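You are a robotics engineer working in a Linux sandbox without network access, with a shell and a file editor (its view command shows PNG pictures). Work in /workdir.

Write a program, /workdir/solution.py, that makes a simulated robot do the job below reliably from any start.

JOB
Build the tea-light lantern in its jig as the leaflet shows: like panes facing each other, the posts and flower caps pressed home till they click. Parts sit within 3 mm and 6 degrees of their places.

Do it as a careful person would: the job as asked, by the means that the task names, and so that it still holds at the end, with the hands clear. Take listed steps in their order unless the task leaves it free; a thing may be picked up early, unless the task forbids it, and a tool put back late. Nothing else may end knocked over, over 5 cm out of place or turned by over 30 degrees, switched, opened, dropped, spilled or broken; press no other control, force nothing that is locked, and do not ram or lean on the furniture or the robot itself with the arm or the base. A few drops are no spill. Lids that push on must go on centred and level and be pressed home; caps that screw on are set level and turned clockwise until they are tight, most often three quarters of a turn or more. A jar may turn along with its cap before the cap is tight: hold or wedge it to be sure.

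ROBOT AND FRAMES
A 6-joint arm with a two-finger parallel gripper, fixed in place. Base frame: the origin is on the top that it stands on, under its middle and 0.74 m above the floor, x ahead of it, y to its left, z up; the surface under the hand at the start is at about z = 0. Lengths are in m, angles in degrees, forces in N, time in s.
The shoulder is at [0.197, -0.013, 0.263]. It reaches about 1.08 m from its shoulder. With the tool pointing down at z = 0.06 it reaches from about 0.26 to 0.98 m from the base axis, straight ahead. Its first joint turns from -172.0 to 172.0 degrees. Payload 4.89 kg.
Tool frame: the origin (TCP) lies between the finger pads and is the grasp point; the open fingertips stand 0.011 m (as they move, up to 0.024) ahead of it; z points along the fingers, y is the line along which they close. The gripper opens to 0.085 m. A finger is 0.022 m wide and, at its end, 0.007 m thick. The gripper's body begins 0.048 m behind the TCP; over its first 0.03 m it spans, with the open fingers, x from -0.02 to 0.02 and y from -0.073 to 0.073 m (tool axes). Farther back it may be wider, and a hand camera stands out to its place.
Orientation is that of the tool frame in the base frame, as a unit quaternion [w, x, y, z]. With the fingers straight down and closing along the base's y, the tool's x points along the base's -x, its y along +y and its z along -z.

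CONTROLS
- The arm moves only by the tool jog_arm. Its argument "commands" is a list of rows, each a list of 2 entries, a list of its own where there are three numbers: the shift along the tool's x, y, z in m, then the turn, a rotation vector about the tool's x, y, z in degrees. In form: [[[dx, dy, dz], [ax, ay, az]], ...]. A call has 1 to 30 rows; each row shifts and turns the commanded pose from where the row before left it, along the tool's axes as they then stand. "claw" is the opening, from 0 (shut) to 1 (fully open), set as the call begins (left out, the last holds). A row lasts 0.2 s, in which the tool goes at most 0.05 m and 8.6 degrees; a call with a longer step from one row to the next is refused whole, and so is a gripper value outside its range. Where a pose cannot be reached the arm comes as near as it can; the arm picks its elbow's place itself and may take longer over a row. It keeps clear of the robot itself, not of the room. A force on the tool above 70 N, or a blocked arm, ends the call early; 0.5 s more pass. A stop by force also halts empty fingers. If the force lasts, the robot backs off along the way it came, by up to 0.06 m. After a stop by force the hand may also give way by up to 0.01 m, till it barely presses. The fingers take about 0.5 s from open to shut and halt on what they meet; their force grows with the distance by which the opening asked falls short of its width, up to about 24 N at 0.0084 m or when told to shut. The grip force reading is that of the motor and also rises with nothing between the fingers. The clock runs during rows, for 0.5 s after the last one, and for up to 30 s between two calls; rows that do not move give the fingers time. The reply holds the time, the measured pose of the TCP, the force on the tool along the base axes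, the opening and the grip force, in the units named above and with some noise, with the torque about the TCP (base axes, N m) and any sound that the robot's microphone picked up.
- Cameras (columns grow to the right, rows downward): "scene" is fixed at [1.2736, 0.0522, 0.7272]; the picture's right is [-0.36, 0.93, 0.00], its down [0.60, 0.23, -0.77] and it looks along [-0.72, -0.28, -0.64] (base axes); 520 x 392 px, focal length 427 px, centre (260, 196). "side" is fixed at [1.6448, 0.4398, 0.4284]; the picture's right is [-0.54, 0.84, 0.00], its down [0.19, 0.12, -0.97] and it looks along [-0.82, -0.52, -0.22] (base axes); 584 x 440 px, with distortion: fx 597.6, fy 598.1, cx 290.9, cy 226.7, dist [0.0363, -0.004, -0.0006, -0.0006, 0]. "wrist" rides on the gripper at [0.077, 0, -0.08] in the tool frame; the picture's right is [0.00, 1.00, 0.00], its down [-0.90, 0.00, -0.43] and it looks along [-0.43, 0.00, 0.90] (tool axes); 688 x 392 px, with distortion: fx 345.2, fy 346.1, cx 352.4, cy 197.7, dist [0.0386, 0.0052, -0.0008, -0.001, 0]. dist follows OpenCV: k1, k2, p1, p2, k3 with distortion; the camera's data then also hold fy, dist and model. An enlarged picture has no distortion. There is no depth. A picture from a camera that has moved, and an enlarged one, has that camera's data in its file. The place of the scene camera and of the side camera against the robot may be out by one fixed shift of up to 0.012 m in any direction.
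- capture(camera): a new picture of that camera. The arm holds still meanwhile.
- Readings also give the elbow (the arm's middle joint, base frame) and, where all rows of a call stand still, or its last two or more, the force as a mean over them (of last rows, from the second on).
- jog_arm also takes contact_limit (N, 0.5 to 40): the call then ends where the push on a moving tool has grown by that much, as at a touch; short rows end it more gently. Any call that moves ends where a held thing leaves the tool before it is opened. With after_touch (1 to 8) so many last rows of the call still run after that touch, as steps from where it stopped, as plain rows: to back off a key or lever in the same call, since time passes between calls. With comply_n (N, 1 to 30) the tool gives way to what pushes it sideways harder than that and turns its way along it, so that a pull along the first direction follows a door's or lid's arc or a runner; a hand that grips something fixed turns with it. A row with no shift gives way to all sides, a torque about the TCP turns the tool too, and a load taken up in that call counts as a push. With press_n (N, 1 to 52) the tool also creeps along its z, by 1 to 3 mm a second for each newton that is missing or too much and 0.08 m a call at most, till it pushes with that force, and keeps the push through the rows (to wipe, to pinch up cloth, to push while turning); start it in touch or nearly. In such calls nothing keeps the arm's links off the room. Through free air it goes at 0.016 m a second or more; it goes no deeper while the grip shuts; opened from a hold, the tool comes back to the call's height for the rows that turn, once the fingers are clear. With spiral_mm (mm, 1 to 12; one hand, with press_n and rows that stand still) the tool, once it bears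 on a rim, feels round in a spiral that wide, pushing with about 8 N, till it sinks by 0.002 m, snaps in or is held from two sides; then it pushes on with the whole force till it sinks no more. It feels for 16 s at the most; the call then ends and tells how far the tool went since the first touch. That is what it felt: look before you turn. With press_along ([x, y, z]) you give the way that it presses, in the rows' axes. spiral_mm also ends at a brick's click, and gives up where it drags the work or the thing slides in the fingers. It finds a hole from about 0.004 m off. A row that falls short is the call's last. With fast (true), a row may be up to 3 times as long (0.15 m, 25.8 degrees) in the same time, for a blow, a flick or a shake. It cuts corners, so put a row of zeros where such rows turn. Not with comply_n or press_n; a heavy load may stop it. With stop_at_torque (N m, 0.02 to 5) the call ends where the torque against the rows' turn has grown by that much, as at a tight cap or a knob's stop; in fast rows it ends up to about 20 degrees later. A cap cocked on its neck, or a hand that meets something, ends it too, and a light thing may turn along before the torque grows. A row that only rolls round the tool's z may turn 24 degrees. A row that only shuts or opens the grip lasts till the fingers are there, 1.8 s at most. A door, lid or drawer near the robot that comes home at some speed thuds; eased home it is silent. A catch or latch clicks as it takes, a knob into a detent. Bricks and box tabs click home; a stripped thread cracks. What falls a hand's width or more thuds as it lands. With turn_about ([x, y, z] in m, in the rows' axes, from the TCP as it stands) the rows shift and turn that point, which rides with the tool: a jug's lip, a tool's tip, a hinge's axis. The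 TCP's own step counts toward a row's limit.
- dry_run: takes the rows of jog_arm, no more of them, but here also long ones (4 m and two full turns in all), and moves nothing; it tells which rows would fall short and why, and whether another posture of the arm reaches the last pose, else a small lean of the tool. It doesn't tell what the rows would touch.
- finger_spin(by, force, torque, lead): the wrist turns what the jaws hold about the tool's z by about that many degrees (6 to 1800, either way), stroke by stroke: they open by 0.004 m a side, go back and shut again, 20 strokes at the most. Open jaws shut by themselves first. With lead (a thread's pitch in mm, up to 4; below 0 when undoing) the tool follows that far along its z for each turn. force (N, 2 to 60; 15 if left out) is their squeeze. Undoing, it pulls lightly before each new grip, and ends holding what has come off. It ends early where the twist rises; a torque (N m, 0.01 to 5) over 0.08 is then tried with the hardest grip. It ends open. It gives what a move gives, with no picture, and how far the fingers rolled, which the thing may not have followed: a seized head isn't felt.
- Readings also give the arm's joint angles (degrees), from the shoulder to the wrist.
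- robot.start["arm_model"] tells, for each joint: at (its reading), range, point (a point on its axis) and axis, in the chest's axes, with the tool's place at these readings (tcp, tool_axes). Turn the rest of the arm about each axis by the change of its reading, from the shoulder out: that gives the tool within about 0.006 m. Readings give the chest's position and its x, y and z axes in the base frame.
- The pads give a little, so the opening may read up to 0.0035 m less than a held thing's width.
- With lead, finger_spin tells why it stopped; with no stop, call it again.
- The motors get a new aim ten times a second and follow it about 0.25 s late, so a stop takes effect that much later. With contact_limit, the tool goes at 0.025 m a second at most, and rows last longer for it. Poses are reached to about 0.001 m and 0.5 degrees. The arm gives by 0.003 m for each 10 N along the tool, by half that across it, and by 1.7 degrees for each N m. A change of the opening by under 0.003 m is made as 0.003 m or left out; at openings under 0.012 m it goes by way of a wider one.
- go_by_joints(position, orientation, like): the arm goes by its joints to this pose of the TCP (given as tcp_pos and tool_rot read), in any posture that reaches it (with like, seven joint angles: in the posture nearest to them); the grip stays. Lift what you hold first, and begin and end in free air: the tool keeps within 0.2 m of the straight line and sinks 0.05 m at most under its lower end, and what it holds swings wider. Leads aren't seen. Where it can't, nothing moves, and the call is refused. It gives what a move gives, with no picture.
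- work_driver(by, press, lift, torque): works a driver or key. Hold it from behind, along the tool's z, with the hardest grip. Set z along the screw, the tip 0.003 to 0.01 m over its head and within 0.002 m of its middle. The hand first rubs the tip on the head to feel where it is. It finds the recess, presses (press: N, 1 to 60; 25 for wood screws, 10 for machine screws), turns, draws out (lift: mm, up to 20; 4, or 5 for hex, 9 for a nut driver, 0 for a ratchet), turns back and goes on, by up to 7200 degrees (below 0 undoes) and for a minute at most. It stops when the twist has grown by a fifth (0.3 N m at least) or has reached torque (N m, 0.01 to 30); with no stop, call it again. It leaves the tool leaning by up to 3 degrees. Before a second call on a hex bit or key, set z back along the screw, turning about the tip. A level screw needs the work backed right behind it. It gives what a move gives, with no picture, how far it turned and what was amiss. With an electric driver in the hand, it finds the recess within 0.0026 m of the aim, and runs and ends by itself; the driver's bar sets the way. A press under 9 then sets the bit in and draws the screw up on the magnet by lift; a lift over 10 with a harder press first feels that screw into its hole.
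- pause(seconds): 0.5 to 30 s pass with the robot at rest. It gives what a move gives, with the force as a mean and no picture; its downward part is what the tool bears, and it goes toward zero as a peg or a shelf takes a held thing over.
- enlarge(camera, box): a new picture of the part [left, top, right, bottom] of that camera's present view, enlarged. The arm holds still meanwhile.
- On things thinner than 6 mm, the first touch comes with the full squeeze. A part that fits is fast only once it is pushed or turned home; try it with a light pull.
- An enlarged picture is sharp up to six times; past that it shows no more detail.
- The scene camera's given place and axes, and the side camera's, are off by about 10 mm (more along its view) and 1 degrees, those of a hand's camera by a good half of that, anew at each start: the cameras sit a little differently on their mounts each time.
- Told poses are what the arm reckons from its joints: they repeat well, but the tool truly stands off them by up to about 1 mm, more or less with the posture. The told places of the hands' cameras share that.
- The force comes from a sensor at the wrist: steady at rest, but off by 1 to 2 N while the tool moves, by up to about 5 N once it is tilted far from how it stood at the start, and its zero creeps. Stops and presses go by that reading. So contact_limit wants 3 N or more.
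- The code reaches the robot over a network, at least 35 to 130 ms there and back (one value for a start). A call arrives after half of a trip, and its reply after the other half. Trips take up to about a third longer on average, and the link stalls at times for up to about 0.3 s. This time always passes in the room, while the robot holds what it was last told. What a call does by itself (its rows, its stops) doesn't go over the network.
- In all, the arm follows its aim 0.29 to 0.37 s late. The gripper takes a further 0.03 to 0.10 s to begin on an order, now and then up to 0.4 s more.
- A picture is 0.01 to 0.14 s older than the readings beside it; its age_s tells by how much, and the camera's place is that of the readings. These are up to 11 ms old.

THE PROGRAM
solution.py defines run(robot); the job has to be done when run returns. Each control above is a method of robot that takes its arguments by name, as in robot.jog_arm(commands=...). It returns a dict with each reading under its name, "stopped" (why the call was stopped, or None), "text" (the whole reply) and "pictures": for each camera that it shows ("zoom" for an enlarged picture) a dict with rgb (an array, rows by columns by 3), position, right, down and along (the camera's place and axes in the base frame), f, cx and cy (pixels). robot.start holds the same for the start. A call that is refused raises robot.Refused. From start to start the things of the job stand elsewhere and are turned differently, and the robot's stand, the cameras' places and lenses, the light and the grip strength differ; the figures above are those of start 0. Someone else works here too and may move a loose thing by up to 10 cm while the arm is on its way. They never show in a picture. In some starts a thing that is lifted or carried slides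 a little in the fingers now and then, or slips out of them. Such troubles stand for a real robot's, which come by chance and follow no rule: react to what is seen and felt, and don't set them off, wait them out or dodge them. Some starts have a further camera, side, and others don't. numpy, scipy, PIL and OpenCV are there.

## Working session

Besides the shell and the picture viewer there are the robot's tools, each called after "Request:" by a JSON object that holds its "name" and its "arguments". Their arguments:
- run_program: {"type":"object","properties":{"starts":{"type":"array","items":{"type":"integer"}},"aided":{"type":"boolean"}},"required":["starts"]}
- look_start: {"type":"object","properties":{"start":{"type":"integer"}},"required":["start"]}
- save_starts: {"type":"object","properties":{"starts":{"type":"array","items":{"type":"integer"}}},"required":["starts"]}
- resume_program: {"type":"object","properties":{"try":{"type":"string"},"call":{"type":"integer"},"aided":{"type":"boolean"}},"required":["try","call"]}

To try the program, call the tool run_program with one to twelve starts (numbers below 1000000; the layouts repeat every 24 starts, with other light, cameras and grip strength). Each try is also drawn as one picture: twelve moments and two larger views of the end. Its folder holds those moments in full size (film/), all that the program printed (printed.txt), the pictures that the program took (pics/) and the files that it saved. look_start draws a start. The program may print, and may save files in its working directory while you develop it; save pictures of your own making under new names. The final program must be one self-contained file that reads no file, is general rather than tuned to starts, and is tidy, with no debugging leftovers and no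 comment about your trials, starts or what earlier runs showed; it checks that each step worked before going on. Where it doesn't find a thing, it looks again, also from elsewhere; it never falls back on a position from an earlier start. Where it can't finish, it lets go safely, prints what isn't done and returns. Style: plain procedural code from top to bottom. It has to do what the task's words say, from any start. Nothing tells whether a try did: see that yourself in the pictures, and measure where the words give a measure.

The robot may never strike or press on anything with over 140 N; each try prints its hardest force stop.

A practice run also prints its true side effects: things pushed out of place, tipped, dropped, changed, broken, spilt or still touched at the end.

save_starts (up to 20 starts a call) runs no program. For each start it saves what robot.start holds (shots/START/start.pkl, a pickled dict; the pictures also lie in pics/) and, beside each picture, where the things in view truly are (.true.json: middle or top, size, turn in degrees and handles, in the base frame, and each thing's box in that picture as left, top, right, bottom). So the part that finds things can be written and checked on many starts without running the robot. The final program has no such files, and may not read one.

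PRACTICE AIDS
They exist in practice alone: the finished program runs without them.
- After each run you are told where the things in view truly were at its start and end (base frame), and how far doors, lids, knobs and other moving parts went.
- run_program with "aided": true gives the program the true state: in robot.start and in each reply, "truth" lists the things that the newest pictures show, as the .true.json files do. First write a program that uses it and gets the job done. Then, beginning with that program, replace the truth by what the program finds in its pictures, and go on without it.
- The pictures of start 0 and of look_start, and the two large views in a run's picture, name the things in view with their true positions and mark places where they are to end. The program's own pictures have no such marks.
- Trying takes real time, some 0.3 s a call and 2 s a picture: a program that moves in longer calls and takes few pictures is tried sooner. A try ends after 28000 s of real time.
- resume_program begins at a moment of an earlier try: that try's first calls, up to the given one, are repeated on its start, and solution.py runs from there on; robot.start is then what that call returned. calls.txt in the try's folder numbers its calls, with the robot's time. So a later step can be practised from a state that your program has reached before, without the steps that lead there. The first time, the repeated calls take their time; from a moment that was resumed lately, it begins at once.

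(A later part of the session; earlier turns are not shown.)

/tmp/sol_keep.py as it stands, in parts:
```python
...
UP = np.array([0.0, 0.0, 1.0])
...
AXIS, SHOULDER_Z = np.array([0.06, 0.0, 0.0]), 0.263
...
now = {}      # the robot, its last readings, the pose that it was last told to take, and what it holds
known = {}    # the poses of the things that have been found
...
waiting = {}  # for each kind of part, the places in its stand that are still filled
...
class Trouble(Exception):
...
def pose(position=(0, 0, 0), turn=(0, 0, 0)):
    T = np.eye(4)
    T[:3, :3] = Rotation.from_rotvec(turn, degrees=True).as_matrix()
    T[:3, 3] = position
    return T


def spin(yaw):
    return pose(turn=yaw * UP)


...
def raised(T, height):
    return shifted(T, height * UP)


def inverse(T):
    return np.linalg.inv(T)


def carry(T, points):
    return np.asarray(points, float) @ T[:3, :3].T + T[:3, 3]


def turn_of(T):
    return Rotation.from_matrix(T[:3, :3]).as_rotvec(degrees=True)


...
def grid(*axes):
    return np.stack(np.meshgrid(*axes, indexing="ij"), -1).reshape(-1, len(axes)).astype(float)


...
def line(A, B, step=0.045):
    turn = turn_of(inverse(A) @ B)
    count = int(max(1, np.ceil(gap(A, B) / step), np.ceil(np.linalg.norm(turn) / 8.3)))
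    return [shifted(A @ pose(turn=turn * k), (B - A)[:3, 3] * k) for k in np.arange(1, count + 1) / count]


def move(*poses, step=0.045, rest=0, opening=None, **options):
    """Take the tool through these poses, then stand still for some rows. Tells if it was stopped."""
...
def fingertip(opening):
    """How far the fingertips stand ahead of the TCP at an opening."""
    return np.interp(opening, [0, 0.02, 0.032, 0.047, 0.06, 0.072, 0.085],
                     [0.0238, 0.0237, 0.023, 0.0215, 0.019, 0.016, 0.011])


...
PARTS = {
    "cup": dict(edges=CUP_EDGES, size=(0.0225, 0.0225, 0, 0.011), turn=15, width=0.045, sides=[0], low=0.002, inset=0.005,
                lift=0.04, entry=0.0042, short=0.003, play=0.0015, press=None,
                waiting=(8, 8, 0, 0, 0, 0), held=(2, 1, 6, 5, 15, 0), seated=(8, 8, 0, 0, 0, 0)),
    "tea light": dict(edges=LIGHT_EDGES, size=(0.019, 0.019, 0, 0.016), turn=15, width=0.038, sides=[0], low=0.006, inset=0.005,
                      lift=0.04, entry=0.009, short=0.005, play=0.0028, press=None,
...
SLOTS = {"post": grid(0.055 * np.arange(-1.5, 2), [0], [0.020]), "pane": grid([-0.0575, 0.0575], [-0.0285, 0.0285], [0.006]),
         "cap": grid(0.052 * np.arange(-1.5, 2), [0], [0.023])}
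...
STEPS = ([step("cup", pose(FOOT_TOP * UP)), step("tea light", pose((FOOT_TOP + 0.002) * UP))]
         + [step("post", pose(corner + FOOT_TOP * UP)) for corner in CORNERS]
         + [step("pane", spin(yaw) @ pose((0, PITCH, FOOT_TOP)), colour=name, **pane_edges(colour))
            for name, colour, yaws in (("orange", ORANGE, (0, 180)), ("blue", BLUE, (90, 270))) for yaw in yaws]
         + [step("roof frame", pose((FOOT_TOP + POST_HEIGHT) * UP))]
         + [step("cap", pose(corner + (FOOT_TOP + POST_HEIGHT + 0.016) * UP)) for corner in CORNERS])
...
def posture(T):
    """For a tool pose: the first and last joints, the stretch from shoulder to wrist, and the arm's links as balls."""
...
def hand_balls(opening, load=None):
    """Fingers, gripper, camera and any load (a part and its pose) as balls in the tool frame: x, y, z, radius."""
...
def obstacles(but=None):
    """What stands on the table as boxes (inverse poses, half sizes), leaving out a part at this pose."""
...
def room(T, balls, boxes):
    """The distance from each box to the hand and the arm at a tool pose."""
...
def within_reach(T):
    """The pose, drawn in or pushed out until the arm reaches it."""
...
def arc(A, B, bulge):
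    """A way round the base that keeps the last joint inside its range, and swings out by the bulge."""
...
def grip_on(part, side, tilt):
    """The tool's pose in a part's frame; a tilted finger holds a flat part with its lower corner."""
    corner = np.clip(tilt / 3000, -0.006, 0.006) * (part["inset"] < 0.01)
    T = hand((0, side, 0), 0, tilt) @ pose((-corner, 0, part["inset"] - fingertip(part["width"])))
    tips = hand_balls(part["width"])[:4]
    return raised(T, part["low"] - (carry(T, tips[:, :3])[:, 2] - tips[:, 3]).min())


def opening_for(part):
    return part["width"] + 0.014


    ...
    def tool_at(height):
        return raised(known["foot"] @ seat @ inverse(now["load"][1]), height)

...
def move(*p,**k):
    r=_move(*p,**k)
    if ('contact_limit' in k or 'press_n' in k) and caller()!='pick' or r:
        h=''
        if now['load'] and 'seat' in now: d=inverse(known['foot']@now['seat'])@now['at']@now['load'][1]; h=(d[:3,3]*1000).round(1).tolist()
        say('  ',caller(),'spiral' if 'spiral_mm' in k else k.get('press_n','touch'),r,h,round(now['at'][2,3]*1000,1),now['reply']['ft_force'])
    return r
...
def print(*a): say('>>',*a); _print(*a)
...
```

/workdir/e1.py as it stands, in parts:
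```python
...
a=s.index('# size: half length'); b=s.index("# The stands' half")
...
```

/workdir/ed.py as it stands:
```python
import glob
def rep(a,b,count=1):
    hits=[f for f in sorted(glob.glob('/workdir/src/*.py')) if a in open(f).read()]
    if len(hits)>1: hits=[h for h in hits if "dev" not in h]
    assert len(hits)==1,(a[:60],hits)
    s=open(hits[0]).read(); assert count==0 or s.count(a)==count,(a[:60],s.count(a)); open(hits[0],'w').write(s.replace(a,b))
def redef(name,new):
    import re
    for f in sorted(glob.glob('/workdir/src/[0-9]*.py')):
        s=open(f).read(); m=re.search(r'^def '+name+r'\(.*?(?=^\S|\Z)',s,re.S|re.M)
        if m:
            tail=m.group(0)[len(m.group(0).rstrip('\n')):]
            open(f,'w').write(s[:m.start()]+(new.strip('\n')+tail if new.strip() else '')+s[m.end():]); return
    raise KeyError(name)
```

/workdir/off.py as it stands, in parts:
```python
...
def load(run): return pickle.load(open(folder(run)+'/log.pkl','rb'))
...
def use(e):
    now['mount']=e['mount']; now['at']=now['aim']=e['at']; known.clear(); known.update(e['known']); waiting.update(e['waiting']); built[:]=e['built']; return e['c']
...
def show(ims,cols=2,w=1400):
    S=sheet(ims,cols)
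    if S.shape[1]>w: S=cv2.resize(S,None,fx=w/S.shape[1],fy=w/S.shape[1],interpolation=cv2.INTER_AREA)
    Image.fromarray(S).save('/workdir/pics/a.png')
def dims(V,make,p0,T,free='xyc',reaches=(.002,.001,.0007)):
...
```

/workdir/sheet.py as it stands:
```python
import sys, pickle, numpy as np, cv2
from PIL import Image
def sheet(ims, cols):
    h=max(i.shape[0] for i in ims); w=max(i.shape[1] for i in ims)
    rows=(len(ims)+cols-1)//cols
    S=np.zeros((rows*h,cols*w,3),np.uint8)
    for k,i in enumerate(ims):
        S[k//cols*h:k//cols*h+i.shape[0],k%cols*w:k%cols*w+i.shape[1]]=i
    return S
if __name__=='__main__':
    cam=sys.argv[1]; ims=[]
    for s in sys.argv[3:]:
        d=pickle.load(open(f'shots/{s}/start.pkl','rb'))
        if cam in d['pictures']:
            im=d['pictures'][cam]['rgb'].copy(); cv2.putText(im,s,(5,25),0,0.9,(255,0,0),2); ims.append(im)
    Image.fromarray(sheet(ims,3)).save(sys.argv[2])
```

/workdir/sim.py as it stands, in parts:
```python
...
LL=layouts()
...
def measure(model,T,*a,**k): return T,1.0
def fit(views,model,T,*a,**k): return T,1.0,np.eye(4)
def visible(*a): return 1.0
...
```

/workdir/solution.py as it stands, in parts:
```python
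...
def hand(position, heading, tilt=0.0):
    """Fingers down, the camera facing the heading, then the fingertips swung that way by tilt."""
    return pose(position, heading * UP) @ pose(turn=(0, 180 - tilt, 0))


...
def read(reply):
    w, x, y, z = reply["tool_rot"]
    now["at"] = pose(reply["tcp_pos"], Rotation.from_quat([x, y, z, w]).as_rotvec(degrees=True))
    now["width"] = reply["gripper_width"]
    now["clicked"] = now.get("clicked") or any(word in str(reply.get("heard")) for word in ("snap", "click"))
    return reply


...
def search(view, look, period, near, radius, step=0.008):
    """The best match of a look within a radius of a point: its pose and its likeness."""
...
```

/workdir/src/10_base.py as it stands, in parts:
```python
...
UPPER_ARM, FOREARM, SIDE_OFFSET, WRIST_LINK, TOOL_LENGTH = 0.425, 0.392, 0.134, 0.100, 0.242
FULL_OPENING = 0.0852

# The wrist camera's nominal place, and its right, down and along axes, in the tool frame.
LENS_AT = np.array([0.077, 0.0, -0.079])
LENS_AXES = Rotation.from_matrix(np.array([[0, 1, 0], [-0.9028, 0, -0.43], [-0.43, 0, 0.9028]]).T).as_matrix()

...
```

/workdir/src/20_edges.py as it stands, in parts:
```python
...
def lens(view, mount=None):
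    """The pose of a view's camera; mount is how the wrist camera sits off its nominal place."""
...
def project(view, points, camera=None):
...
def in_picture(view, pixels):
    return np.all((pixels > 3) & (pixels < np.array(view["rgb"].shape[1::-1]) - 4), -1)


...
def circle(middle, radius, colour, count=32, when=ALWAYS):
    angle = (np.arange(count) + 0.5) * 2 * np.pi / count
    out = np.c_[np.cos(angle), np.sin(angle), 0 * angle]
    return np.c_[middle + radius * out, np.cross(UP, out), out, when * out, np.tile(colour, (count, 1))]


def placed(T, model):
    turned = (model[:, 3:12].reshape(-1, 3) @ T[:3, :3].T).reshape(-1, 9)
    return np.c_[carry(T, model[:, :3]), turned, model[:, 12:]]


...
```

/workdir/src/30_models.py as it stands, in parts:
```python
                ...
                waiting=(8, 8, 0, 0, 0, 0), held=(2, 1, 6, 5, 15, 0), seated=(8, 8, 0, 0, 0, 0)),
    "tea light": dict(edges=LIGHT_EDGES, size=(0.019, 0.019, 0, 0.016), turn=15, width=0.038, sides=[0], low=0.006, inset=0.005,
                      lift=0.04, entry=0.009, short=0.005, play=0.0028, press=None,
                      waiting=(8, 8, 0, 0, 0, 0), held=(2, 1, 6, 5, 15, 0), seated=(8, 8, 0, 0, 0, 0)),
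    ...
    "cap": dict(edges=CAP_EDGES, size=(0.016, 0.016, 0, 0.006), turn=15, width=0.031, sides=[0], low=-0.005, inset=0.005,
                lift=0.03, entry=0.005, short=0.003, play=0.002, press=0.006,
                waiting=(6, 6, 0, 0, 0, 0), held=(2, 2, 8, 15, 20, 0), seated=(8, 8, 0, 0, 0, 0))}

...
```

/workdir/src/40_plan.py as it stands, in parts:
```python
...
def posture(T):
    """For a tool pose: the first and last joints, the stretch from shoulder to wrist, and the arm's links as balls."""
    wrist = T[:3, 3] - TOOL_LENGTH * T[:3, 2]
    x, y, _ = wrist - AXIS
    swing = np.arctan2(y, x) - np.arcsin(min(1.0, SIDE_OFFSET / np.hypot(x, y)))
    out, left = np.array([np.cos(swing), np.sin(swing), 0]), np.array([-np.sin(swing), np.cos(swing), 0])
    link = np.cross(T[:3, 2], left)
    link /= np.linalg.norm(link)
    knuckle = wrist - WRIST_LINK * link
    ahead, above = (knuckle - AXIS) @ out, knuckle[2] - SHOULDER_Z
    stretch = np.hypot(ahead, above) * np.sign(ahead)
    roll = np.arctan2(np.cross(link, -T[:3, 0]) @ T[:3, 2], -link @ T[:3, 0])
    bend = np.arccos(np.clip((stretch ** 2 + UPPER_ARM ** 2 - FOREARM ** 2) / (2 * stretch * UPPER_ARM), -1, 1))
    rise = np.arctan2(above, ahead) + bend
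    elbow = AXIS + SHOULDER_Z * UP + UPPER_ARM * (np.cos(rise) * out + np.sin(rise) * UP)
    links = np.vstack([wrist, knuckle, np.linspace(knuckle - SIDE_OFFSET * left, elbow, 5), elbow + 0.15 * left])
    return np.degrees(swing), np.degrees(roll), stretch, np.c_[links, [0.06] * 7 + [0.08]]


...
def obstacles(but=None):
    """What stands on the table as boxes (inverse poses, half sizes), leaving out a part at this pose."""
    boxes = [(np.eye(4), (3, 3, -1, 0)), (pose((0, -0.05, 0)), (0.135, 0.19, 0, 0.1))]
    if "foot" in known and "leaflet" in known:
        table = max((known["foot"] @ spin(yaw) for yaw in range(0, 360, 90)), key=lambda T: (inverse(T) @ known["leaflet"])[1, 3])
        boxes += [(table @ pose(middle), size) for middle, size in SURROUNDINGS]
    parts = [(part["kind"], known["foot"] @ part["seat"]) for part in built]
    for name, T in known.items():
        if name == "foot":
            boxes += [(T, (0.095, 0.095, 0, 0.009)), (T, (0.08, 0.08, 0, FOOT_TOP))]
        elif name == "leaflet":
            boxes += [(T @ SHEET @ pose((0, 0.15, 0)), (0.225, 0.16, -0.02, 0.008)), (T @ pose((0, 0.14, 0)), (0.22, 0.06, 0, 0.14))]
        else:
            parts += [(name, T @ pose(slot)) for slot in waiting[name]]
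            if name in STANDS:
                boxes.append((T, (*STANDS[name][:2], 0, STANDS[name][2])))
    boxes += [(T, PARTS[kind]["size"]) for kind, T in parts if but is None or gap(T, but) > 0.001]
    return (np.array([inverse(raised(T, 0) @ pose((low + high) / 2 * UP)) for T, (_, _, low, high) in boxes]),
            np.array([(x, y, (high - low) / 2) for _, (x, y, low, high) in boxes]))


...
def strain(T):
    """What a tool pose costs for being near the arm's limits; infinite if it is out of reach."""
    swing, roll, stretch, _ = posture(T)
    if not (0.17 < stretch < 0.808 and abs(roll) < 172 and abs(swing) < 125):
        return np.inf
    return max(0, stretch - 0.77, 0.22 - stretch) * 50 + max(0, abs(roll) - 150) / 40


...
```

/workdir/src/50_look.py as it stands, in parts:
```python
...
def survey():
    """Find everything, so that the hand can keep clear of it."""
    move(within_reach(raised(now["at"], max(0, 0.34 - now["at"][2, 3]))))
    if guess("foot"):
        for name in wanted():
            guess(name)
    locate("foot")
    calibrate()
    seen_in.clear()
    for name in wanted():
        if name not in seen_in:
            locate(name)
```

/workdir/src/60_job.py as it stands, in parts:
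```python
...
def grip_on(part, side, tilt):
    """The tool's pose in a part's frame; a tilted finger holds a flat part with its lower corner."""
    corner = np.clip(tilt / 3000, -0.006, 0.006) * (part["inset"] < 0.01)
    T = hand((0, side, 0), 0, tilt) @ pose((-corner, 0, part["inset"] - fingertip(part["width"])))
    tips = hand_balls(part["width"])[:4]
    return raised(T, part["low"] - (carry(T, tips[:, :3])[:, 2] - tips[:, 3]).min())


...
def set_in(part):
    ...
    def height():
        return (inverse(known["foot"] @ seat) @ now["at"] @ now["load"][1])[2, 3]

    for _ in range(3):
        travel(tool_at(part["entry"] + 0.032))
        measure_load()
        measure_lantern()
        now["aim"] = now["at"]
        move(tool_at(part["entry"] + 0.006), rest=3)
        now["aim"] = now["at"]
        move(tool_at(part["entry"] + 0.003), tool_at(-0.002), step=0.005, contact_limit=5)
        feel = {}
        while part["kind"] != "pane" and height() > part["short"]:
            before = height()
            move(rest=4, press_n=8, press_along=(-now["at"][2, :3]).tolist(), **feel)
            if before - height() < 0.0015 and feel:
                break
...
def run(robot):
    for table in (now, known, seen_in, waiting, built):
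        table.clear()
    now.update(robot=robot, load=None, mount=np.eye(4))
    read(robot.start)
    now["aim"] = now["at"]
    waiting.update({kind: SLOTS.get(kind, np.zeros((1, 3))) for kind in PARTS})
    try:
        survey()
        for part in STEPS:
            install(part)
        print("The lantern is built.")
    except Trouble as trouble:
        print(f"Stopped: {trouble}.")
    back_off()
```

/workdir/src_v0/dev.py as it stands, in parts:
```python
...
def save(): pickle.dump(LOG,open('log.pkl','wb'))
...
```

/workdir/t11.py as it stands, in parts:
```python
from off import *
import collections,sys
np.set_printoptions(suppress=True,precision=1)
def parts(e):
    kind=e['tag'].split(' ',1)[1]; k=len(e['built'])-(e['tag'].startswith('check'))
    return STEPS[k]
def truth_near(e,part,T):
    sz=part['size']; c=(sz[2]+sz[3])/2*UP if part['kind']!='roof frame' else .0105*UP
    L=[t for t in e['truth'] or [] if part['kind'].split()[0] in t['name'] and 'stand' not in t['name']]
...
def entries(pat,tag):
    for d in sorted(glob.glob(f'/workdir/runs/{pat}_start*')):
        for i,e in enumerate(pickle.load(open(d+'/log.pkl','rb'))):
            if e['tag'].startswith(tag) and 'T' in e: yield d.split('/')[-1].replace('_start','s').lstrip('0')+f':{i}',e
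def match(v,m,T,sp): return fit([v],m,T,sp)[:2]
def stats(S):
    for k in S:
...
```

View /workdir/runs/020_start14/film.png

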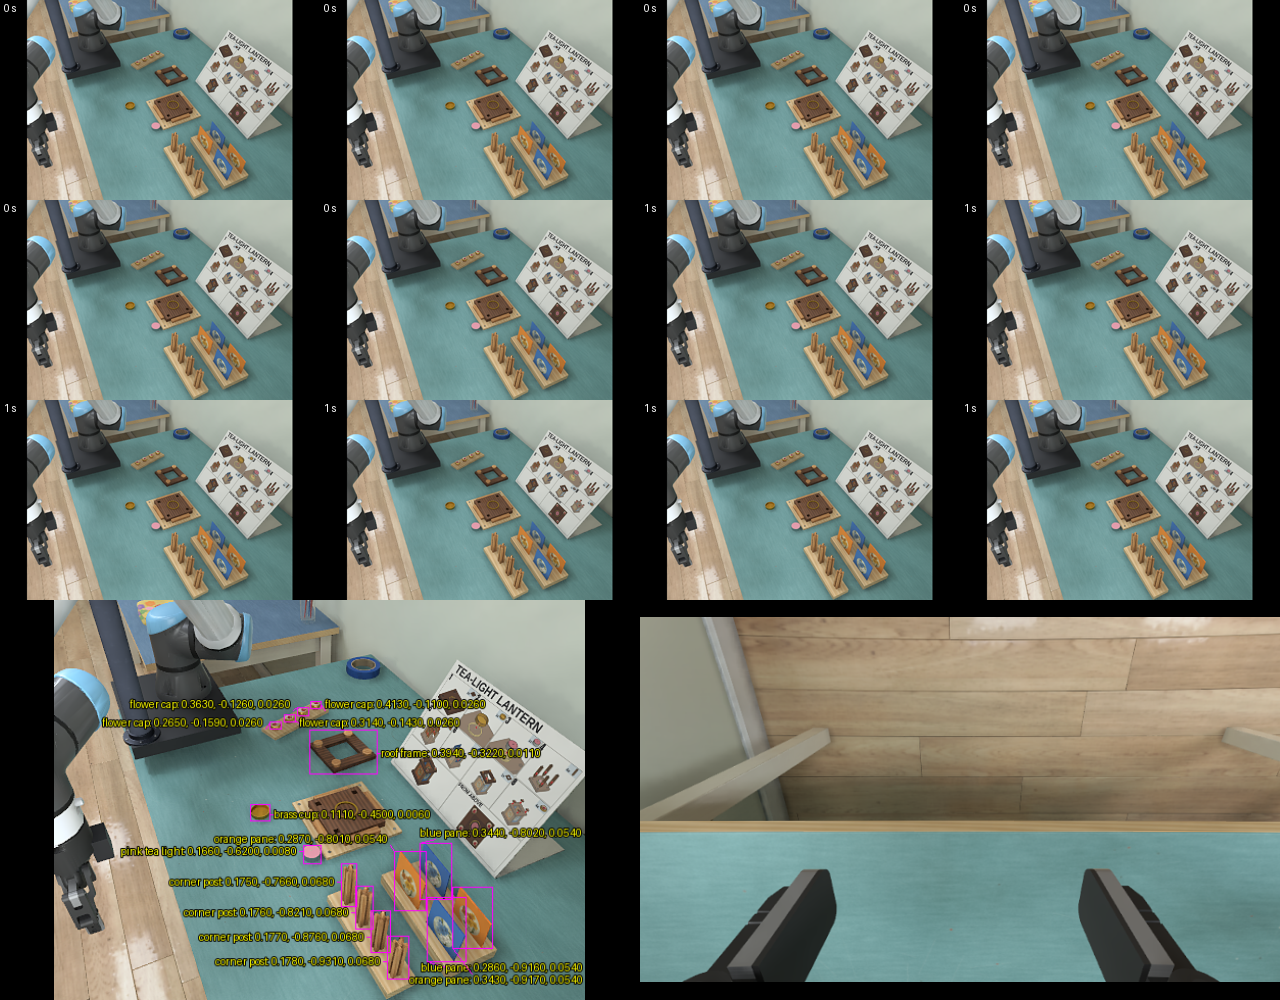

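```bash
cd /workdir && cat > e4.py <<'E'
from ed import *
rep('''FULL_OPENING = 0.0852
''','''FULL_OPENING = 0.0852

# Its base plate and its mast as boxes: a point, half length, half width, bottom and top.
BODY = [((0, -0.05, 0), (0.135, 0.19, 0, 0.1)), ((-0.1, -0.18, 0), (0.04, 0.04, 0, 1.5))]
''')
rep('''    boxes = [(np.eye(4), (3, 3, -1, 0)), (pose((0, -0.05, 0)), (0.135, 0.19, 0, 0.1))]''','''    boxes = [(np.eye(4), (3, 3, -1, 0))] + [(pose(middle), size) for middle, size in BODY]''')
rep('''inverse(raised(T, 0) @ pose(''','''inverse(T @ pose(''')
rep('''    move(within_reach(raised(now["at"], max(0, 0.34 - now["at"][2, 3]))))
''','''    off_the_mast = pose(AXIS) @ spin(max(0, -95 - posture(now["at"])[0])) @ pose(-AXIS) @ now["at"]
    move(*arc(now["at"], raised(off_the_mast, max(0, 0.34 - now["at"][2, 3])), 0))
''')
rep('''    tips = hand_balls(part["width"])[:4]
    return raised(T, part["low"] - (carry(T, tips[:, :3])[:, 2] - tips[:, 3]).min())''','''    return raised(T, part["low"] - carry(T, grid([-0.011, 0.011], [0], [fingertip(part["width"])]))[:, 2].min())''')
rep("low=0.006, inset=0.005,\n                      lift=0.04, entry=0.009, short=0.005,","low=0.005, inset=0.005,\n                      lift=0.04, entry=0.009, short=0.007,")
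rep("lift=0.03, entry=0.005, short=0.003,","lift=0.03, entry=0.005, short=0.008,")
rep("held=(2, 2, 8, 15, 20, 0)","held=(0.3, 0.5, 8, 15, 5, 0)")
rep('''        move(tool_at(part["entry"] + 0.006), rest=3)''','''        move(tool_at(part["entry"] + 0.008), rest=3)''')
E
python3 e4.py; sed -i 's/def fit(views,model,T,\*a,\*\*k)/def fit(views,model,T,*a,**k)/' sim.py; python3 sim.py $(seq 0 23) 2>&1 | paste - - | cut -c1-200 | sed 's/The lantern is built.//; s/.smin.*wall.//'
cat > t12.py <<'E'
from t11 import *
import time
S=collections.defaultdict(list)
for name,e in entries('01[789]','measure_load'):
    part=parts(e); k=part['kind']; v=use(e); held=e['load'][1]
    piv=pose(carry(inverse(held), (fingertip(part["width"]) - part["inset"]) * UP)); B=e['at']@held@piv
    t0=time.time(); F,s=match(v,placed(inverse(piv),part.get('held_edges',part['edges'])),B,part['held']); D=inverse(B)@F; F=F@inverse(piv); dt=time.time()-t0
    err,tilt=truth_near(e,part,F); S[k].append([*D[:3,3]*1000,*turn_of(D),*err,s,dt])
    if abs(err[:2]).max()>1.6 or abs(err[2]-.3)>2.5 or s<.5: print(name,k,D[:3,3]*1000,turn_of(D),round(s,2),'err',err,tilt)
stats(S)
E
python3 t12.py
```

```text
0 	    429 s {: 0.058} [0, 30, 0, 0, 0, -10, 0, 0, 0, 0, 0, -10, -20, 20, 20] 5
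1 	    426 s {: 0.078} [0, -40, 0, 0, 0, 0, 0, 0, 0, 0, 0, 10, 20, 30, 20] 5
2 	    420 s {: 0.084} [0, 0, 0, 0, -10, -20, 0, 0, 0, 0, 0, 0, 0, 0, -10] 4
3 	    437 s {: 0.008} [0, 0, 0, 0, 0, 10, 10, -40, -20, 30, 0, 0, 0, 0, 0] 5
4 	    427 s {: 0.076} [0, 0, 0, 0, 0, -10, 0, 0, 0, 0, 0, 20, 20, 20, 10] 5
5 	    443 s {: 0.018} [0, 30, 0, 0, -10, -30, 0, 0, 0, 0, 0, 0, 0, -10, -20] 5
6 	    437 s {: 0.018} [0, -20, 0, 0, 10, 20, 0, 20, 0, 10, 0, 0, 0, 0, -10] 5
7 	    429 s {: 0.057} [0, 0, 0, 0, -10, -20, 0, 0, 0, 0, 0, 10, 10, 20, 10] 5
8 	    434 s {: 0.077} [0, 0, 0, 0, -10, -20, 0, 0, 0, 0, 0, 10, 10, 20, 10] 5
9 	    433 s {: 0.053} [0, 0, 0, 0, -10, -20, 0, 0, 0, 0, 0, 10, 20, 20, 10] 5
10 	    429 s {: 0.081} [0, 0, 0, 0, 10, -10, 0, 0, 0, 0, 0, 0, 0, -10, 20] 5
11 	    427 s {: 0.068} [0, 0, 0, 0, -10, -20, 0, 0, 0, 0, 0, 0, 0, 10, 20] 4
12 	    436 s {: 0.097} [0, 0, 0, 0, 0, 0, 0, 10, 0, 0, 0, 0, 0, 0, -10] 4
13 	    432 s {: 0.048} [0, 0, 0, 0, 10, 20, 0, 0, 0, -10, 0, 0, -10, 20, 30] 4
14 	    440 s {: 0.017} [0, 0, 0, 0, 10, 20, 0, 20, 0, 20, 0, 0, -10, -20, -20] 4
15 post: the hand has no room or reach for it	post: the hand has no room or reach for it
post: the hand has no room or reach for it	Stopped: the hand has no room or reach for it.
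    180 s {: 0.079} [0, 0, 0, 0, 20] 2	16 
    432 s {: 0.025} [0, 40, 0, 0, 0, -10, 0, 0, 0, -10, 0, 0, 0, 0, 0] 4	17 
    422 s {: 0.091} [0, 0, 0, 0, 0, 0, 0, 0, 0, 0, 0, 10, 10, 10, 10] 4	18 
    435 s {: 0.025} [0, 0, 0, 0, 0, 10, 0, 20, 0, 20, 0, 0, -10, -20, -30] 5	19 
    431 s {: 0.073} [0, 0, 0, 0, 10, -20, 0, 0, 0, 0, 0, 20, 20, 20, 20] 5	20 
    419 s {: 0.065} [0, 0, 0, 0, -10, -20, 0, 0, 0, 0, 0, 0, 0, 0, 0] 5	21 
    425 s {: 0.082} [0, 0, 0, 0, 10, 20, 0, 0, 0, 0, 0, 0, 10, 30, 40] 4	22 
    434 s {: 0.059} [0, 0, 0, 0, 0, -10, 0, 0, 0, 0, 0, 0, 20, 30, 40] 4	23 
    434 s {: 0.063} [0, 0, 0, 10, 10, -20, 0, 0, 0, 0, 0, 10, 20, 30, 30] 4	
17s3:15 cup [ 0.9  0.2 -0.2] [-1.3  1.9  0. ] 0.6 err [-2.  -0.4 -0.2] 0
18s10:60 pane [ 0.  -0.   2.5] [-0.  -4.1  0. ] 1.0 err [-0.7  0.6  4.6] 4
18s11:49 pane [-0.   0.  -4.2] [-0.   0.3 -0. ] 0.89 err [-0.4 -0.4  3.7] 0
18s3:87 cap [-0.  -0.  -0.7] [-0.8 -0.1 -0. ] 1.0 err [-1.8 -0.7  0.7] 1
18s4:56 pane [0.  0.  3.1] [ 0.   0.2 -0. ] 0.56 err [ 0.9 -0.2 -2.5] 1
18s6:42 post [ 0.1  0.  -0.7] [-0.1 -0.1  0.1] 0.72 err [ 2.1 -0.   0.3] 0
18s6:47 pane [ 0.  -0.1  1.9] [-0.   0.2  0.1] 0.84 err [ 1.9  0.1 -2.3] 0
18s6:67 roof frame [-0.3  0.1  0.2] [0.1 0.4 0.1] 0.68 err [-0.4 -1.8  0.2] 0
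18s6:82 cap [-0.  -0.  -0.3] [ 0.2 -0.3 -0. ] 0.88 err [-0.7 -1.7  0.9] 1
18s7:33 post [-0.1 -0.  -5. ] [ 0.  -1.6  0.2] 0.68 err [-2.8  0.3  2. ] 3
18s7:35 post [-0.1  0.1 -5.1] [-0.  -1.9 -0.1] 0.72 err [-2.4 -0.1  2.3] 3
18s7:65 pane [ 0.  -0.   2.4] [0.  0.1 0. ] 0.92 err [ 0.4  0.3 -2.2] 1
19s16:55 pane [0.  0.2 2.7] [-0.1 -0.1 -0. ] 0.9 err [ 0.   0.  -2.8] 0
19s18:27 post [ 0.  -0.5  0.7] [0.1 0.4 0. ] 0.78 err [-1.7  0.8  0.3] 0Traceback (most recent call last):
  File "/workdir/t12.py", line 4, in <module>
    for name,e in entries('01[789]','measure_load'):
                  ~~~~~~~^^^^^^^^^^^^^^^^^^^^^^^^^^
  File "/workdir/t11.py", line 13, in entries
    for i,e in enumerate(pickle.load(open(d+'/log.pkl','rb'))):
                                     ~~~~^^^^^^^^^^^^^^^^^^^
FileNotFoundError: [Errno 2] No such file or directory: '/workdir/runs/019_start20/log.pkl'
```

```bash
cd /workdir && sed -i "s#runs/{pat}_start\*')):#runs/{pat}_start*')):\n        if not glob.glob(d+'/log.pkl'): continue#" t11.py && cat src/[0-9]*.py > solution.py && cat >> solution.py <<'E'

def run(robot):
    import re,pickle
    now.update(robot=robot, load=None, mount=np.eye(4)); read(robot.start); now['aim']=now['at']
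    out=[]; rng=np.random.default_rng(0)
    while len(out)<700:
        radius=rng.uniform(.15,.45) if rng.random()<.7 else rng.uniform(.45,.9); b=rng.uniform(-115,-30)
        T=hand(AXIS+[radius*np.cos(np.radians(b)),radius*np.sin(np.radians(b)),rng.uniform(.03,.3)],rng.uniform(0,360),rng.uniform(-45,45))
        swing,roll,stretch,_=posture(T)
        if not(abs(roll)<165 and .1<stretch<.8 and swing>-130 and (swing<-90 or stretch<.25)): continue
        way=arc(now['at'],T,0)[:-1]; way=way[len(way)%2::2][-28:]+[T]; last=now['at']; rows=[]
        for W in way: c=inverse(last)@W; last=W; rows.append([c[:3,3].tolist(),turn_of(c).tolist()])
        try: t=robot.dry_run(commands=rows)['text']
        except robot.Refused: continue
        m=re.search(r'short: rows? ([\d, ]+)',t); bad=[int(x) for x in re.findall(r'\d+',m.group(1))] if m else []
        out.append((way,bad,t))
    pickle.dump(out,open('pole.pkl','wb'))
E
```

```text
(no output)
```

Request:
{"name": "run_program", "arguments": {"starts": [15], "aided": true}}

```text
start 15: the program ran to its end; ended at 37 s after 700 calls; force stops 0; side effects: none; picture: runs/022_start15/film.png
truly, at the start (base frame, m): brass cup middle [0.722, -0.217, 0.006], turned 25.0 degrees; pink tea light middle [0.476, -0.148, 0.008], turned -67.0 degrees; orange pane middle [0.307, -0.409, 0.054], turned 171.0 degrees; blue pane middle [0.194, -0.392, 0.054], turned 171.0 degrees; orange pane middle [0.185, -0.448, 0.054], turned 171.0 degrees; blue pane middle [0.299, -0.465, 0.054], turned 171.0 degrees; roof frame middle [0.718, -0.341, 0.011], turned 171.0 degrees; corner post middle [0.313, -0.182, 0.068], turned -160.0 degrees; corner post middle [0.261, -0.201, 0.068], turned -160.0 degrees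; corner post middle [0.21, -0.22, 0.068], turned -160.0 degrees; corner post middle [0.158, -0.24, 0.068], turned -160.0 degrees; flower cap middle [0.935, -0.195, 0.026], turned -178.0 degrees; flower cap middle [0.937, -0.247, 0.026], turned -128.0 degrees; flower cap middle [0.939, -0.299, 0.026], turned -78.0 degrees; flower cap middle [0.94, -0.351, 0.026], turned -28.0 degrees; leaflet middle [0.634, -0.572, 0.133], turned 178.0 degrees
truly, at the end (base frame, m): brass cup middle [0.722, -0.217, 0.006], turned 25.0 degrees; pink tea light middle [0.476, -0.148, 0.008], turned -67.0 degrees; orange pane middle [0.307, -0.409, 0.054], turned 171.0 degrees; blue pane middle [0.194, -0.392, 0.054], turned 171.0 degrees; orange pane middle [0.185, -0.448, 0.054], turned 171.0 degrees; blue pane middle [0.299, -0.465, 0.054], turned 171.0 degrees; roof frame middle [0.718, -0.341, 0.011], turned 171.0 degrees; corner post middle [0.313, -0.182, 0.068], turned -160.0 degrees; corner post middle [0.261, -0.201, 0.068], turned -160.0 degrees; corner post middle [0.21, -0.22, 0.068], turned -160.0 degrees; corner post middle [0.158, -0.24, 0.068], turned -160.0 degrees; flower cap middle [0.935, -0.195, 0.026], turned -178.0 degrees; flower cap middle [0.937, -0.247, 0.026], turned -128.0 degrees; flower cap middle [0.939, -0.299, 0.026], turned -78.0 degrees; flower cap middle [0.94, -0.351, 0.026], turned -28.0 degrees; leaflet middle [0.634, -0.572, 0.133], turned 178.0 degrees
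```

```bash
cd /workdir && cat > t16.py <<'E'
from off import *
import re,collections
np.set_printoptions(suppress=True,precision=3,linewidth=200)
D=pickle.load(open('runs/022_start15/pole.pkl','rb'))
P=[]
for way,bad,t in D:
    k=min(bad)-1 if bad else len(way)
    why=re.search(r'\(rows? [\d, ]+: ([^;]*)',t).group(1) if bad else ''
    P+=[(T,'') for T in way[max(0,k-3):k]]
    if bad: P.append((way[k],why))
print(collections.Counter(w for _,w in P))
def dense(T):
    L=posture(T)[3]; return np.vstack([np.linspace(L[0],L[1],3),np.linspace(L[1],L[2],3),np.linspace(L[2],L[6],21)])[:,:3]
F=[]
for T,w in P:
    sw,roll,st,L=posture(T); d=dense(T); hb=hand_balls(.085); hp=carry(T,hb[:,:3])
    F.append([sw,roll,st,np.hypot(*(d[:,:2]-[-.1,-.18]).T).min(),(np.hypot(*(hp[:,:2]-[-.1,-.18]).T)-hb[:,3]).min(),(np.hypot(*(hp[:,:2]-[.06,0]).T)-hb[:,3]).min(),np.hypot(*(L[0,:2]-[.06,0])),T[2,3],np.degrees(np.arccos(-T[2,2]))])
F=np.array(F); W=np.array([w for _,w in P]); bad=W!=''
img=np.full((700,1400,3),255,np.uint8)
col={'':(0,160,0)}
for w in set(W)-{''}: col[w]=[(255,0,0),(0,0,255),(255,0,255),(0,0,0),(255,128,0)][len(col)-1]
print(col)
for f,w in zip(F,W):
    cv2.circle(img,(int((f[0]+135)*6),int(700-f[2]*850)),3 if w else 2,col[w],-1)
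    cv2.circle(img,(int(700+min(f[3],.3)*2200),int(700-f[2]*850)),3 if w else 2,col[w],-1)
for s in range(-130,-20,10): cv2.putText(img,str(s),((s+135)*6,695),0,.4,0); cv2.line(img,((s+135)*6,0),((s+135)*6,700),(220,220,220))
for s in np.arange(0,.31,.05): cv2.putText(img,f'{s:.2f}',(int(700+s*2200),695),0,.4,0); cv2.line(img,(int(700+s*2200),0),(int(700+s*2200),700),(220,220,220))
for s in np.arange(.1,.81,.1): cv2.putText(img,f'{s:.1f}',(0,int(700-s*850)),0,.4,0); cv2.line(img,(0,int(700-s*850)),(1400,int(700-s*850)),(220,220,220))
Image.fromarray(img).save('pics/a.png'); pickle.dump((P,F),open('pole2.pkl','wb'))
E
python3 t16.py
```

```text
Counter({'': 2100, "the arm would meet the robot's body": 286})
{'': (0, 160, 0), np.str_("the arm would meet the robot's body"): (255, 0, 0)}
```

View /workdir/pics/a.png

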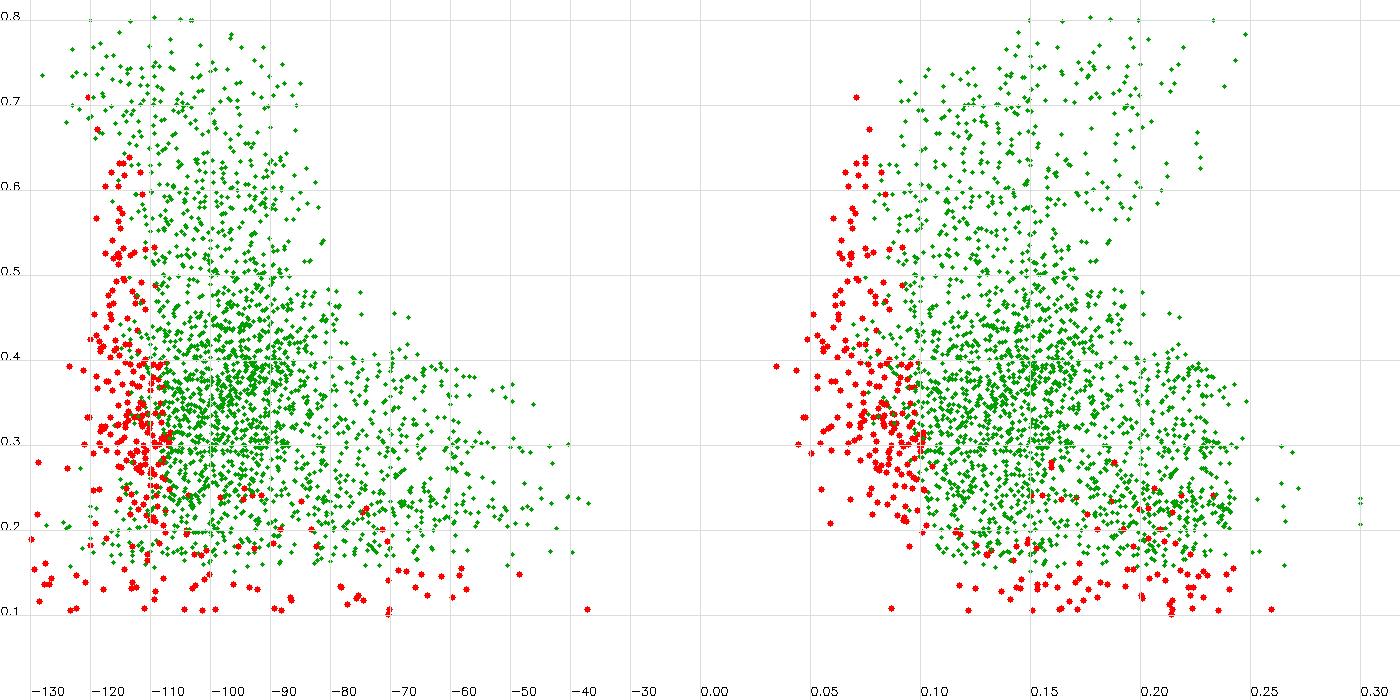

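```bash
cd /workdir && cat > t17.py <<'E'
from off import *
np.set_printoptions(suppress=True,precision=3,linewidth=200)
P,F=pickle.load(open('pole2.pkl','rb')); hb=hand_balls(.085); bx=obstacles()
R=np.array([room(T,hb,bx) for T,w in P]); bad=np.array([w!='' for _,w in P]); ok=(R[:,1:].min(1)>0.0005)&(F[:,2]>.17)
print('model ok but bad',(ok&bad).sum(),'model bad but ok',(~ok&~bad).sum(),'of these by mast',((R[:,2]<=.0005)&~bad).sum())
for (T,w),f,r,o in zip(P,F,R,ok):
    if w and o:
        sw=np.radians(f[0]); out=np.array([np.cos(sw),np.sin(sw),0]); left=np.array([-np.sin(sw),np.cos(sw),0]); B=np.array([out,left,UP])
        print(f[[0,1,2,3]].round(2),r[1:],'tcp',B@(T[:3,3]-AXIS),'z',B@T[:3,2],'cam',B@(carry(T,(.078,0,-.093))-AXIS))
E
python3 t17.py
```

```text
model ok but bad 25 model bad but ok 248 of these by mast 210
[-103.6   -64.12    0.24    0.23] [0.151 0.117] tcp [0.11  0.137 0.262] z [ 0.007  0.014 -1.   ] cam [0.076 0.066 0.354]
[-107.38   -7.87    0.2     0.1 ] [0.045 0.001] tcp [0.384 0.148 0.086] z [ 0.392  0.059 -0.918] cam [0.277 0.132 0.14 ]
[-108.85  147.92    0.24    0.22] [0.146 0.102] tcp [0.117 0.13  0.257] z [-0.028 -0.018 -0.999] cam [0.186 0.173 0.347]
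[-100.5   125.46    0.18    0.13] [0.008 0.031] tcp [0.24  0.105 0.088] z [-0.085 -0.121 -0.989] cam [0.292 0.179 0.168]
[-107.7    26.59    0.28    0.16] [0.16  0.045] tcp [0.097 0.183 0.27 ] z [-0.37   0.204 -0.907] cam [0.069 0.199 0.387]
[-74.63 -78.38   0.22   0.21] [0.132 0.099] tcp [0.151 0.097 0.233] z [-0.031 -0.152 -0.988] cam [0.138 0.036 0.337]
[-88.22 -26.46   0.2    0.19] [0.079 0.078] tcp [0.122 0.107 0.192] z [-0.219 -0.113 -0.969] cam [0.075 0.083 0.301]
[-111.94  -95.13    0.22    0.2 ] [0.13  0.083] tcp [0.142 0.156 0.241] z [-0.008  0.091 -0.996] cam [0.15  0.07  0.327]
[-94.33  18.89   0.24   0.16] [0.112 0.054] tcp [0.09  0.179 0.212] z [-0.472  0.187 -0.862] cam [0.071 0.187 0.332]
[-119.88   -2.07    0.18    0.13] [0.026 0.01 ] tcp [0.093 0.129 0.139] z [-0.477 -0.02  -0.879] cam [0.069 0.128 0.258]
[-94.23 110.47   0.25   0.21] [0.151 0.09 ] tcp [0.128 0.085 0.263] z [-0.073 -0.201 -0.977] cam [0.161 0.176 0.337]
[-129.76 -146.25    0.19    0.15] [0.079 0.033] tcp [0.054 0.243 0.193] z [-0.499  0.45  -0.741] cam [0.143 0.162 0.209]
[-98.3  -38.9    0.24   0.17] [0.115 0.057] tcp [0.132 0.085 0.228] z [-0.238 -0.202 -0.95 ] cam [0.097 0.056 0.341]
[-103.96   33.15    0.2     0.12] [0.004 0.016] tcp [0.211 0.179 0.092] z [-0.272  0.188 -0.944] cam [0.176 0.204 0.205]
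[-128.79 -155.22    0.22    0.18] [0.105 0.076] tcp [0.065 0.172 0.218] z [-0.317  0.156 -0.936] cam [0.16  0.125 0.277]
[-114.71   31.08    0.27    0.16] [0.163 0.044] tcp [0.081 0.201 0.27 ] z [-0.401  0.277 -0.873] cam [0.062 0.214 0.389]
[-70.35 -83.03   0.19   0.21] [0.015 0.1  ] tcp [0.263 0.026 0.107] z [-0.049 -0.445 -0.894] cam [ 0.26  -0.002  0.225]
[-84.71   0.63   0.23   0.19] [0.102 0.075] tcp [0.11  0.135 0.212] z [-0.347  0.004 -0.938] cam [0.069 0.135 0.326]
[-108.42   26.85    0.18    0.15] [0.109 0.034] tcp [0.048 0.23  0.177] z [-0.567  0.397 -0.722] cam [0.055 0.226 0.298]
[-117.27 -101.4     0.19    0.2 ] [0.098 0.058] tcp [0.143 0.113 0.21 ] z [ 0.017 -0.087 -0.996] cam [0.156 0.045 0.309]
[-110.39 -117.02    0.17    0.22] [0.115 0.107] tcp [0.072 0.232 0.197] z [-0.185  0.406 -0.895] cam [0.118 0.131 0.245]
[-89.47  86.53   0.18   0.22] [0.149 0.1  ] tcp [0.131 0.197 0.209] z [-0.015  0.262 -0.965] cam [0.128 0.248 0.319]
[-82.31  -3.54   0.18   0.2 ] [0.069 0.083] tcp [0.158 0.132 0.172] z [-0.103 -0.006 -0.995] cam [0.09  0.128 0.273]
[-128.57   21.62    0.28    0.19] [0.169 0.088] tcp [0.041 0.169 0.282] z [-0.338  0.144 -0.93 ] cam [0.006 0.184 0.397]
[-71.28 -82.73   0.2    0.21] [0.004 0.099] tcp [0.278 0.011 0.109] z [-0.056 -0.509 -0.859] cam [ 0.276 -0.008  0.229]
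```

```bash
cd /workdir && cat > e5.py <<'E'
from ed import *
rep("(0.04, 0.04, 0, 1.5)","(0.034, 0.034, 0, 1.5)")
rep("elbow, 5), elbow + 0.15 * left])","elbow, 9), elbow + 0.15 * left])")
rep("[0.06] * 7 + [0.08]","[0.06] * 11 + [0.08]")
rep("if not (0.17 < stretch < 0.808 and abs(roll) < 172 and abs(swing) < 125):","if not (0.17 < stretch < 0.808 and abs(roll) < 172 and abs(swing) < 125 and np.hypot(*(T[:2, 3] - AXIS[:2])) > 0.24):")
E
python3 e5.py; python3 t17.py | head -3; cat > t18.py <<'E'
from sim import *
TRUE,d=LL[15]; known.update(TRUE); waiting.update({kind: SLOTS.get(kind, np.zeros((1, 3))) for kind in PARTS}); read(d); now['aim']=now['at']; part=STEPS[2]
place=min((known['post']@pose(s) for s in SLOTS['post']),key=lambda T:T[0,3]); print(place[:3,3]); balls=hand_balls(opening_for(part))
for yaw in range(0,360,90):
  for tilt in range(-40,41,10):
    G=place@spin(yaw)@grip_on(part,0,tilt); r=room(G,balls,obstacles(but=place))
    if posture(G)[2]>.16: print(yaw,tilt,np.round(posture(G)[:3],2),np.round(posture(raised(G,.13))[:3],2),r.argmin(),r[1:3])
E
python3 t18.py
```

```text
model ok but bad 30 model bad but ok 190 of these by mast 151
[-103.6   -64.12    0.24    0.23] [0.151 0.125] tcp [0.11  0.137 0.262] z [ 0.007  0.014 -1.   ] cam [0.076 0.066 0.354]
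[-107.38   -7.87    0.2     0.1 ] [0.045 0.007] tcp [0.384 0.148 0.086] z [ 0.392  0.059 -0.918] cam [0.277 0.132 0.14 ]
[ 0.158 -0.239  0.02 ]
0 -40 [-126.56   26.84    0.2 ] [-126.56   26.84    0.28] 2 [ 0.004 -0.043]
0 -30 [-121.98   34.1     0.18] [-121.98   34.1     0.27] 2 [ 0.005 -0.015]
0 -20 [-115.89   42.33    0.17] [-115.89   42.33    0.26] 1 [0.005 0.011]
0 30 [-70.18  89.79   0.17] [-70.18  89.79   0.24] 16 [-0.001  0.108]
0 40 [-62.68  99.53   0.18] [-62.68  99.53   0.25] 16 [-0.002  0.119]
90 -40 [-87.36 -13.47   0.33] [-87.36 -13.47   0.39] 1 [-0.005  0.073]
90 -30 [-89.03 -16.63   0.29] [-89.03 -16.63   0.35] 1 [-0.004  0.069]
90 -20 [-91.32 -20.14   0.24] [-91.32 -20.14   0.32] 1 [-0.003  0.061]
90 -10 [-94.48 -24.15   0.2 ] [-94.48 -24.15   0.28] 1 [-0.003  0.053]
180 -40 [-62.68 -80.47   0.18] [-62.68 -80.47   0.25] 1 [-0.002  0.119]
180 -30 [-70.18 -90.21   0.17] [-70.18 -90.21   0.24] 1 [-0.001  0.108]
180 20 [-115.89 -137.67    0.17] [-115.89 -137.67    0.26] 1 [0.005 0.011]
180 30 [-121.98 -145.9     0.18] [-121.98 -145.9     0.27] 2 [ 0.005 -0.015]
180 40 [-126.56 -153.16    0.2 ] [-126.56 -153.16    0.28] 2 [ 0.004 -0.043]
270 10 [-94.48 155.85   0.2 ] [-94.48 155.85   0.28] 1 [-0.003  0.053]
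270 20 [-91.32 159.86   0.24] [-91.32 159.86   0.32] 1 [-0.003  0.061]
270 30 [-89.03 163.37   0.29] [-89.03 163.37   0.35] 1 [-0.004  0.069]
270 40 [-87.36 166.53   0.33] [-87.36 166.53   0.39] 1 [-0.005  0.073]
```

```bash
cd /workdir && cat > t19.py <<'E'
from off import *
np.set_printoptions(suppress=True,precision=3,linewidth=200)
def wire(v,im,c,h,k):
    x,y,_=c; P=np.array([[x+a*h[0],y+b*h[1],z] for z in h[2:] for a,b in((1,1),(1,-1),(-1,-1),(-1,1))])
    for i,j in [(0,1),(1,2),(2,3),(3,0),(4,5),(5,6),(6,7),(7,4),(0,4),(1,5),(2,6),(3,7)]:
        Q=project(v,np.linspace(P[i],P[j],40))*k
        for q in Q:
            if abs(q).max()<5000: cv2.circle(im,tuple(int(t) for t in q),1,(255,255,0),-1)
ims=[]
for r in ('18s3','18s8','19s21','18s9'):
    best=None
    for e in load(r):
        if not e['tag'].startswith('look_at'): continue
        v=use(e); px=project(v,np.array([[.135,-.24,.05],[.135,-.15,0.05],[.1,-.24,0]])); d=np.linalg.norm(lens(v)[:3,3]-[.135,-.24,0])+ (0 if in_picture(v,px).all() else 9)
        if (best is None or d<best[0]) and e['t']>30: best=(d,e)
    v=use(best[1]); im=v['rgb'].copy(); wire(v,im,(0,-.05,0),(.135,.19,0,.05),1); ims.append(im)
show(ims,2)
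E
python3 t19.py
```

```text
(no output)
```

View /workdir/pics/a.png

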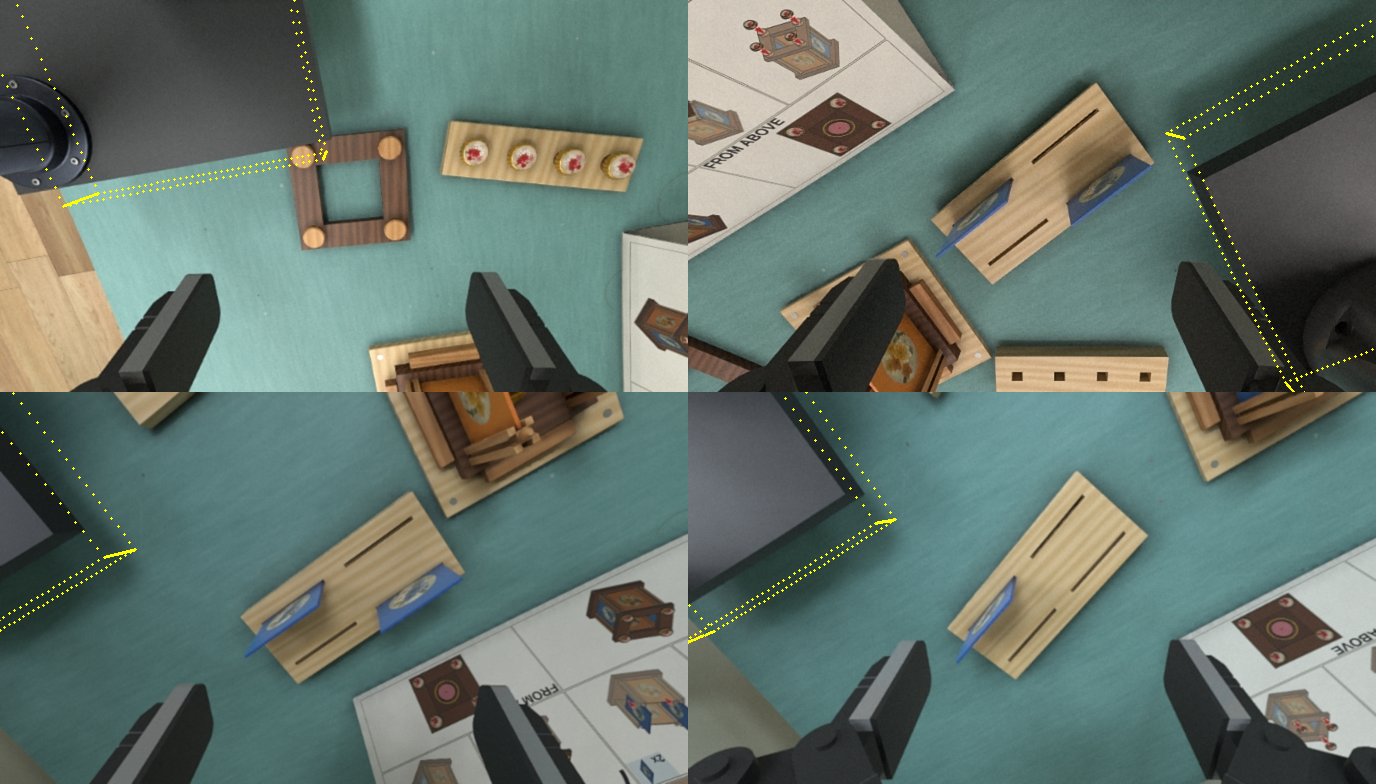

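```bash
cd /workdir && cat >> t19.py <<'E'
E
sed -i 's/ims.append(im)/ims.append(im); VV.append((v,lens(v)))/; s/^ims=\[\]/ims=[]; VV=[]/' t19.py; cat >> t19.py <<'E'
for pts in ([(329,123),(515,180),(52,143),(157,101)],[None,(500,171),(83,140),(175,103)]):
    r=least_squares(lambda p:np.concatenate([project(v,p,c)-q for (v,c),q in zip(VV,pts) if q]),[.12,-.2,.05]); print(r.x,r.fun.round(1))
E
python3 t19.py
```

```text
[ 0.148 -0.211  0.094] [-2.2  9.   0.9  0.   2.7 -6.2 -2.8 -2.9]
[ 0.151 -0.218  0.074] [-0.6 -0.3 -0.1 -0.3 -0.4  0.2]
```

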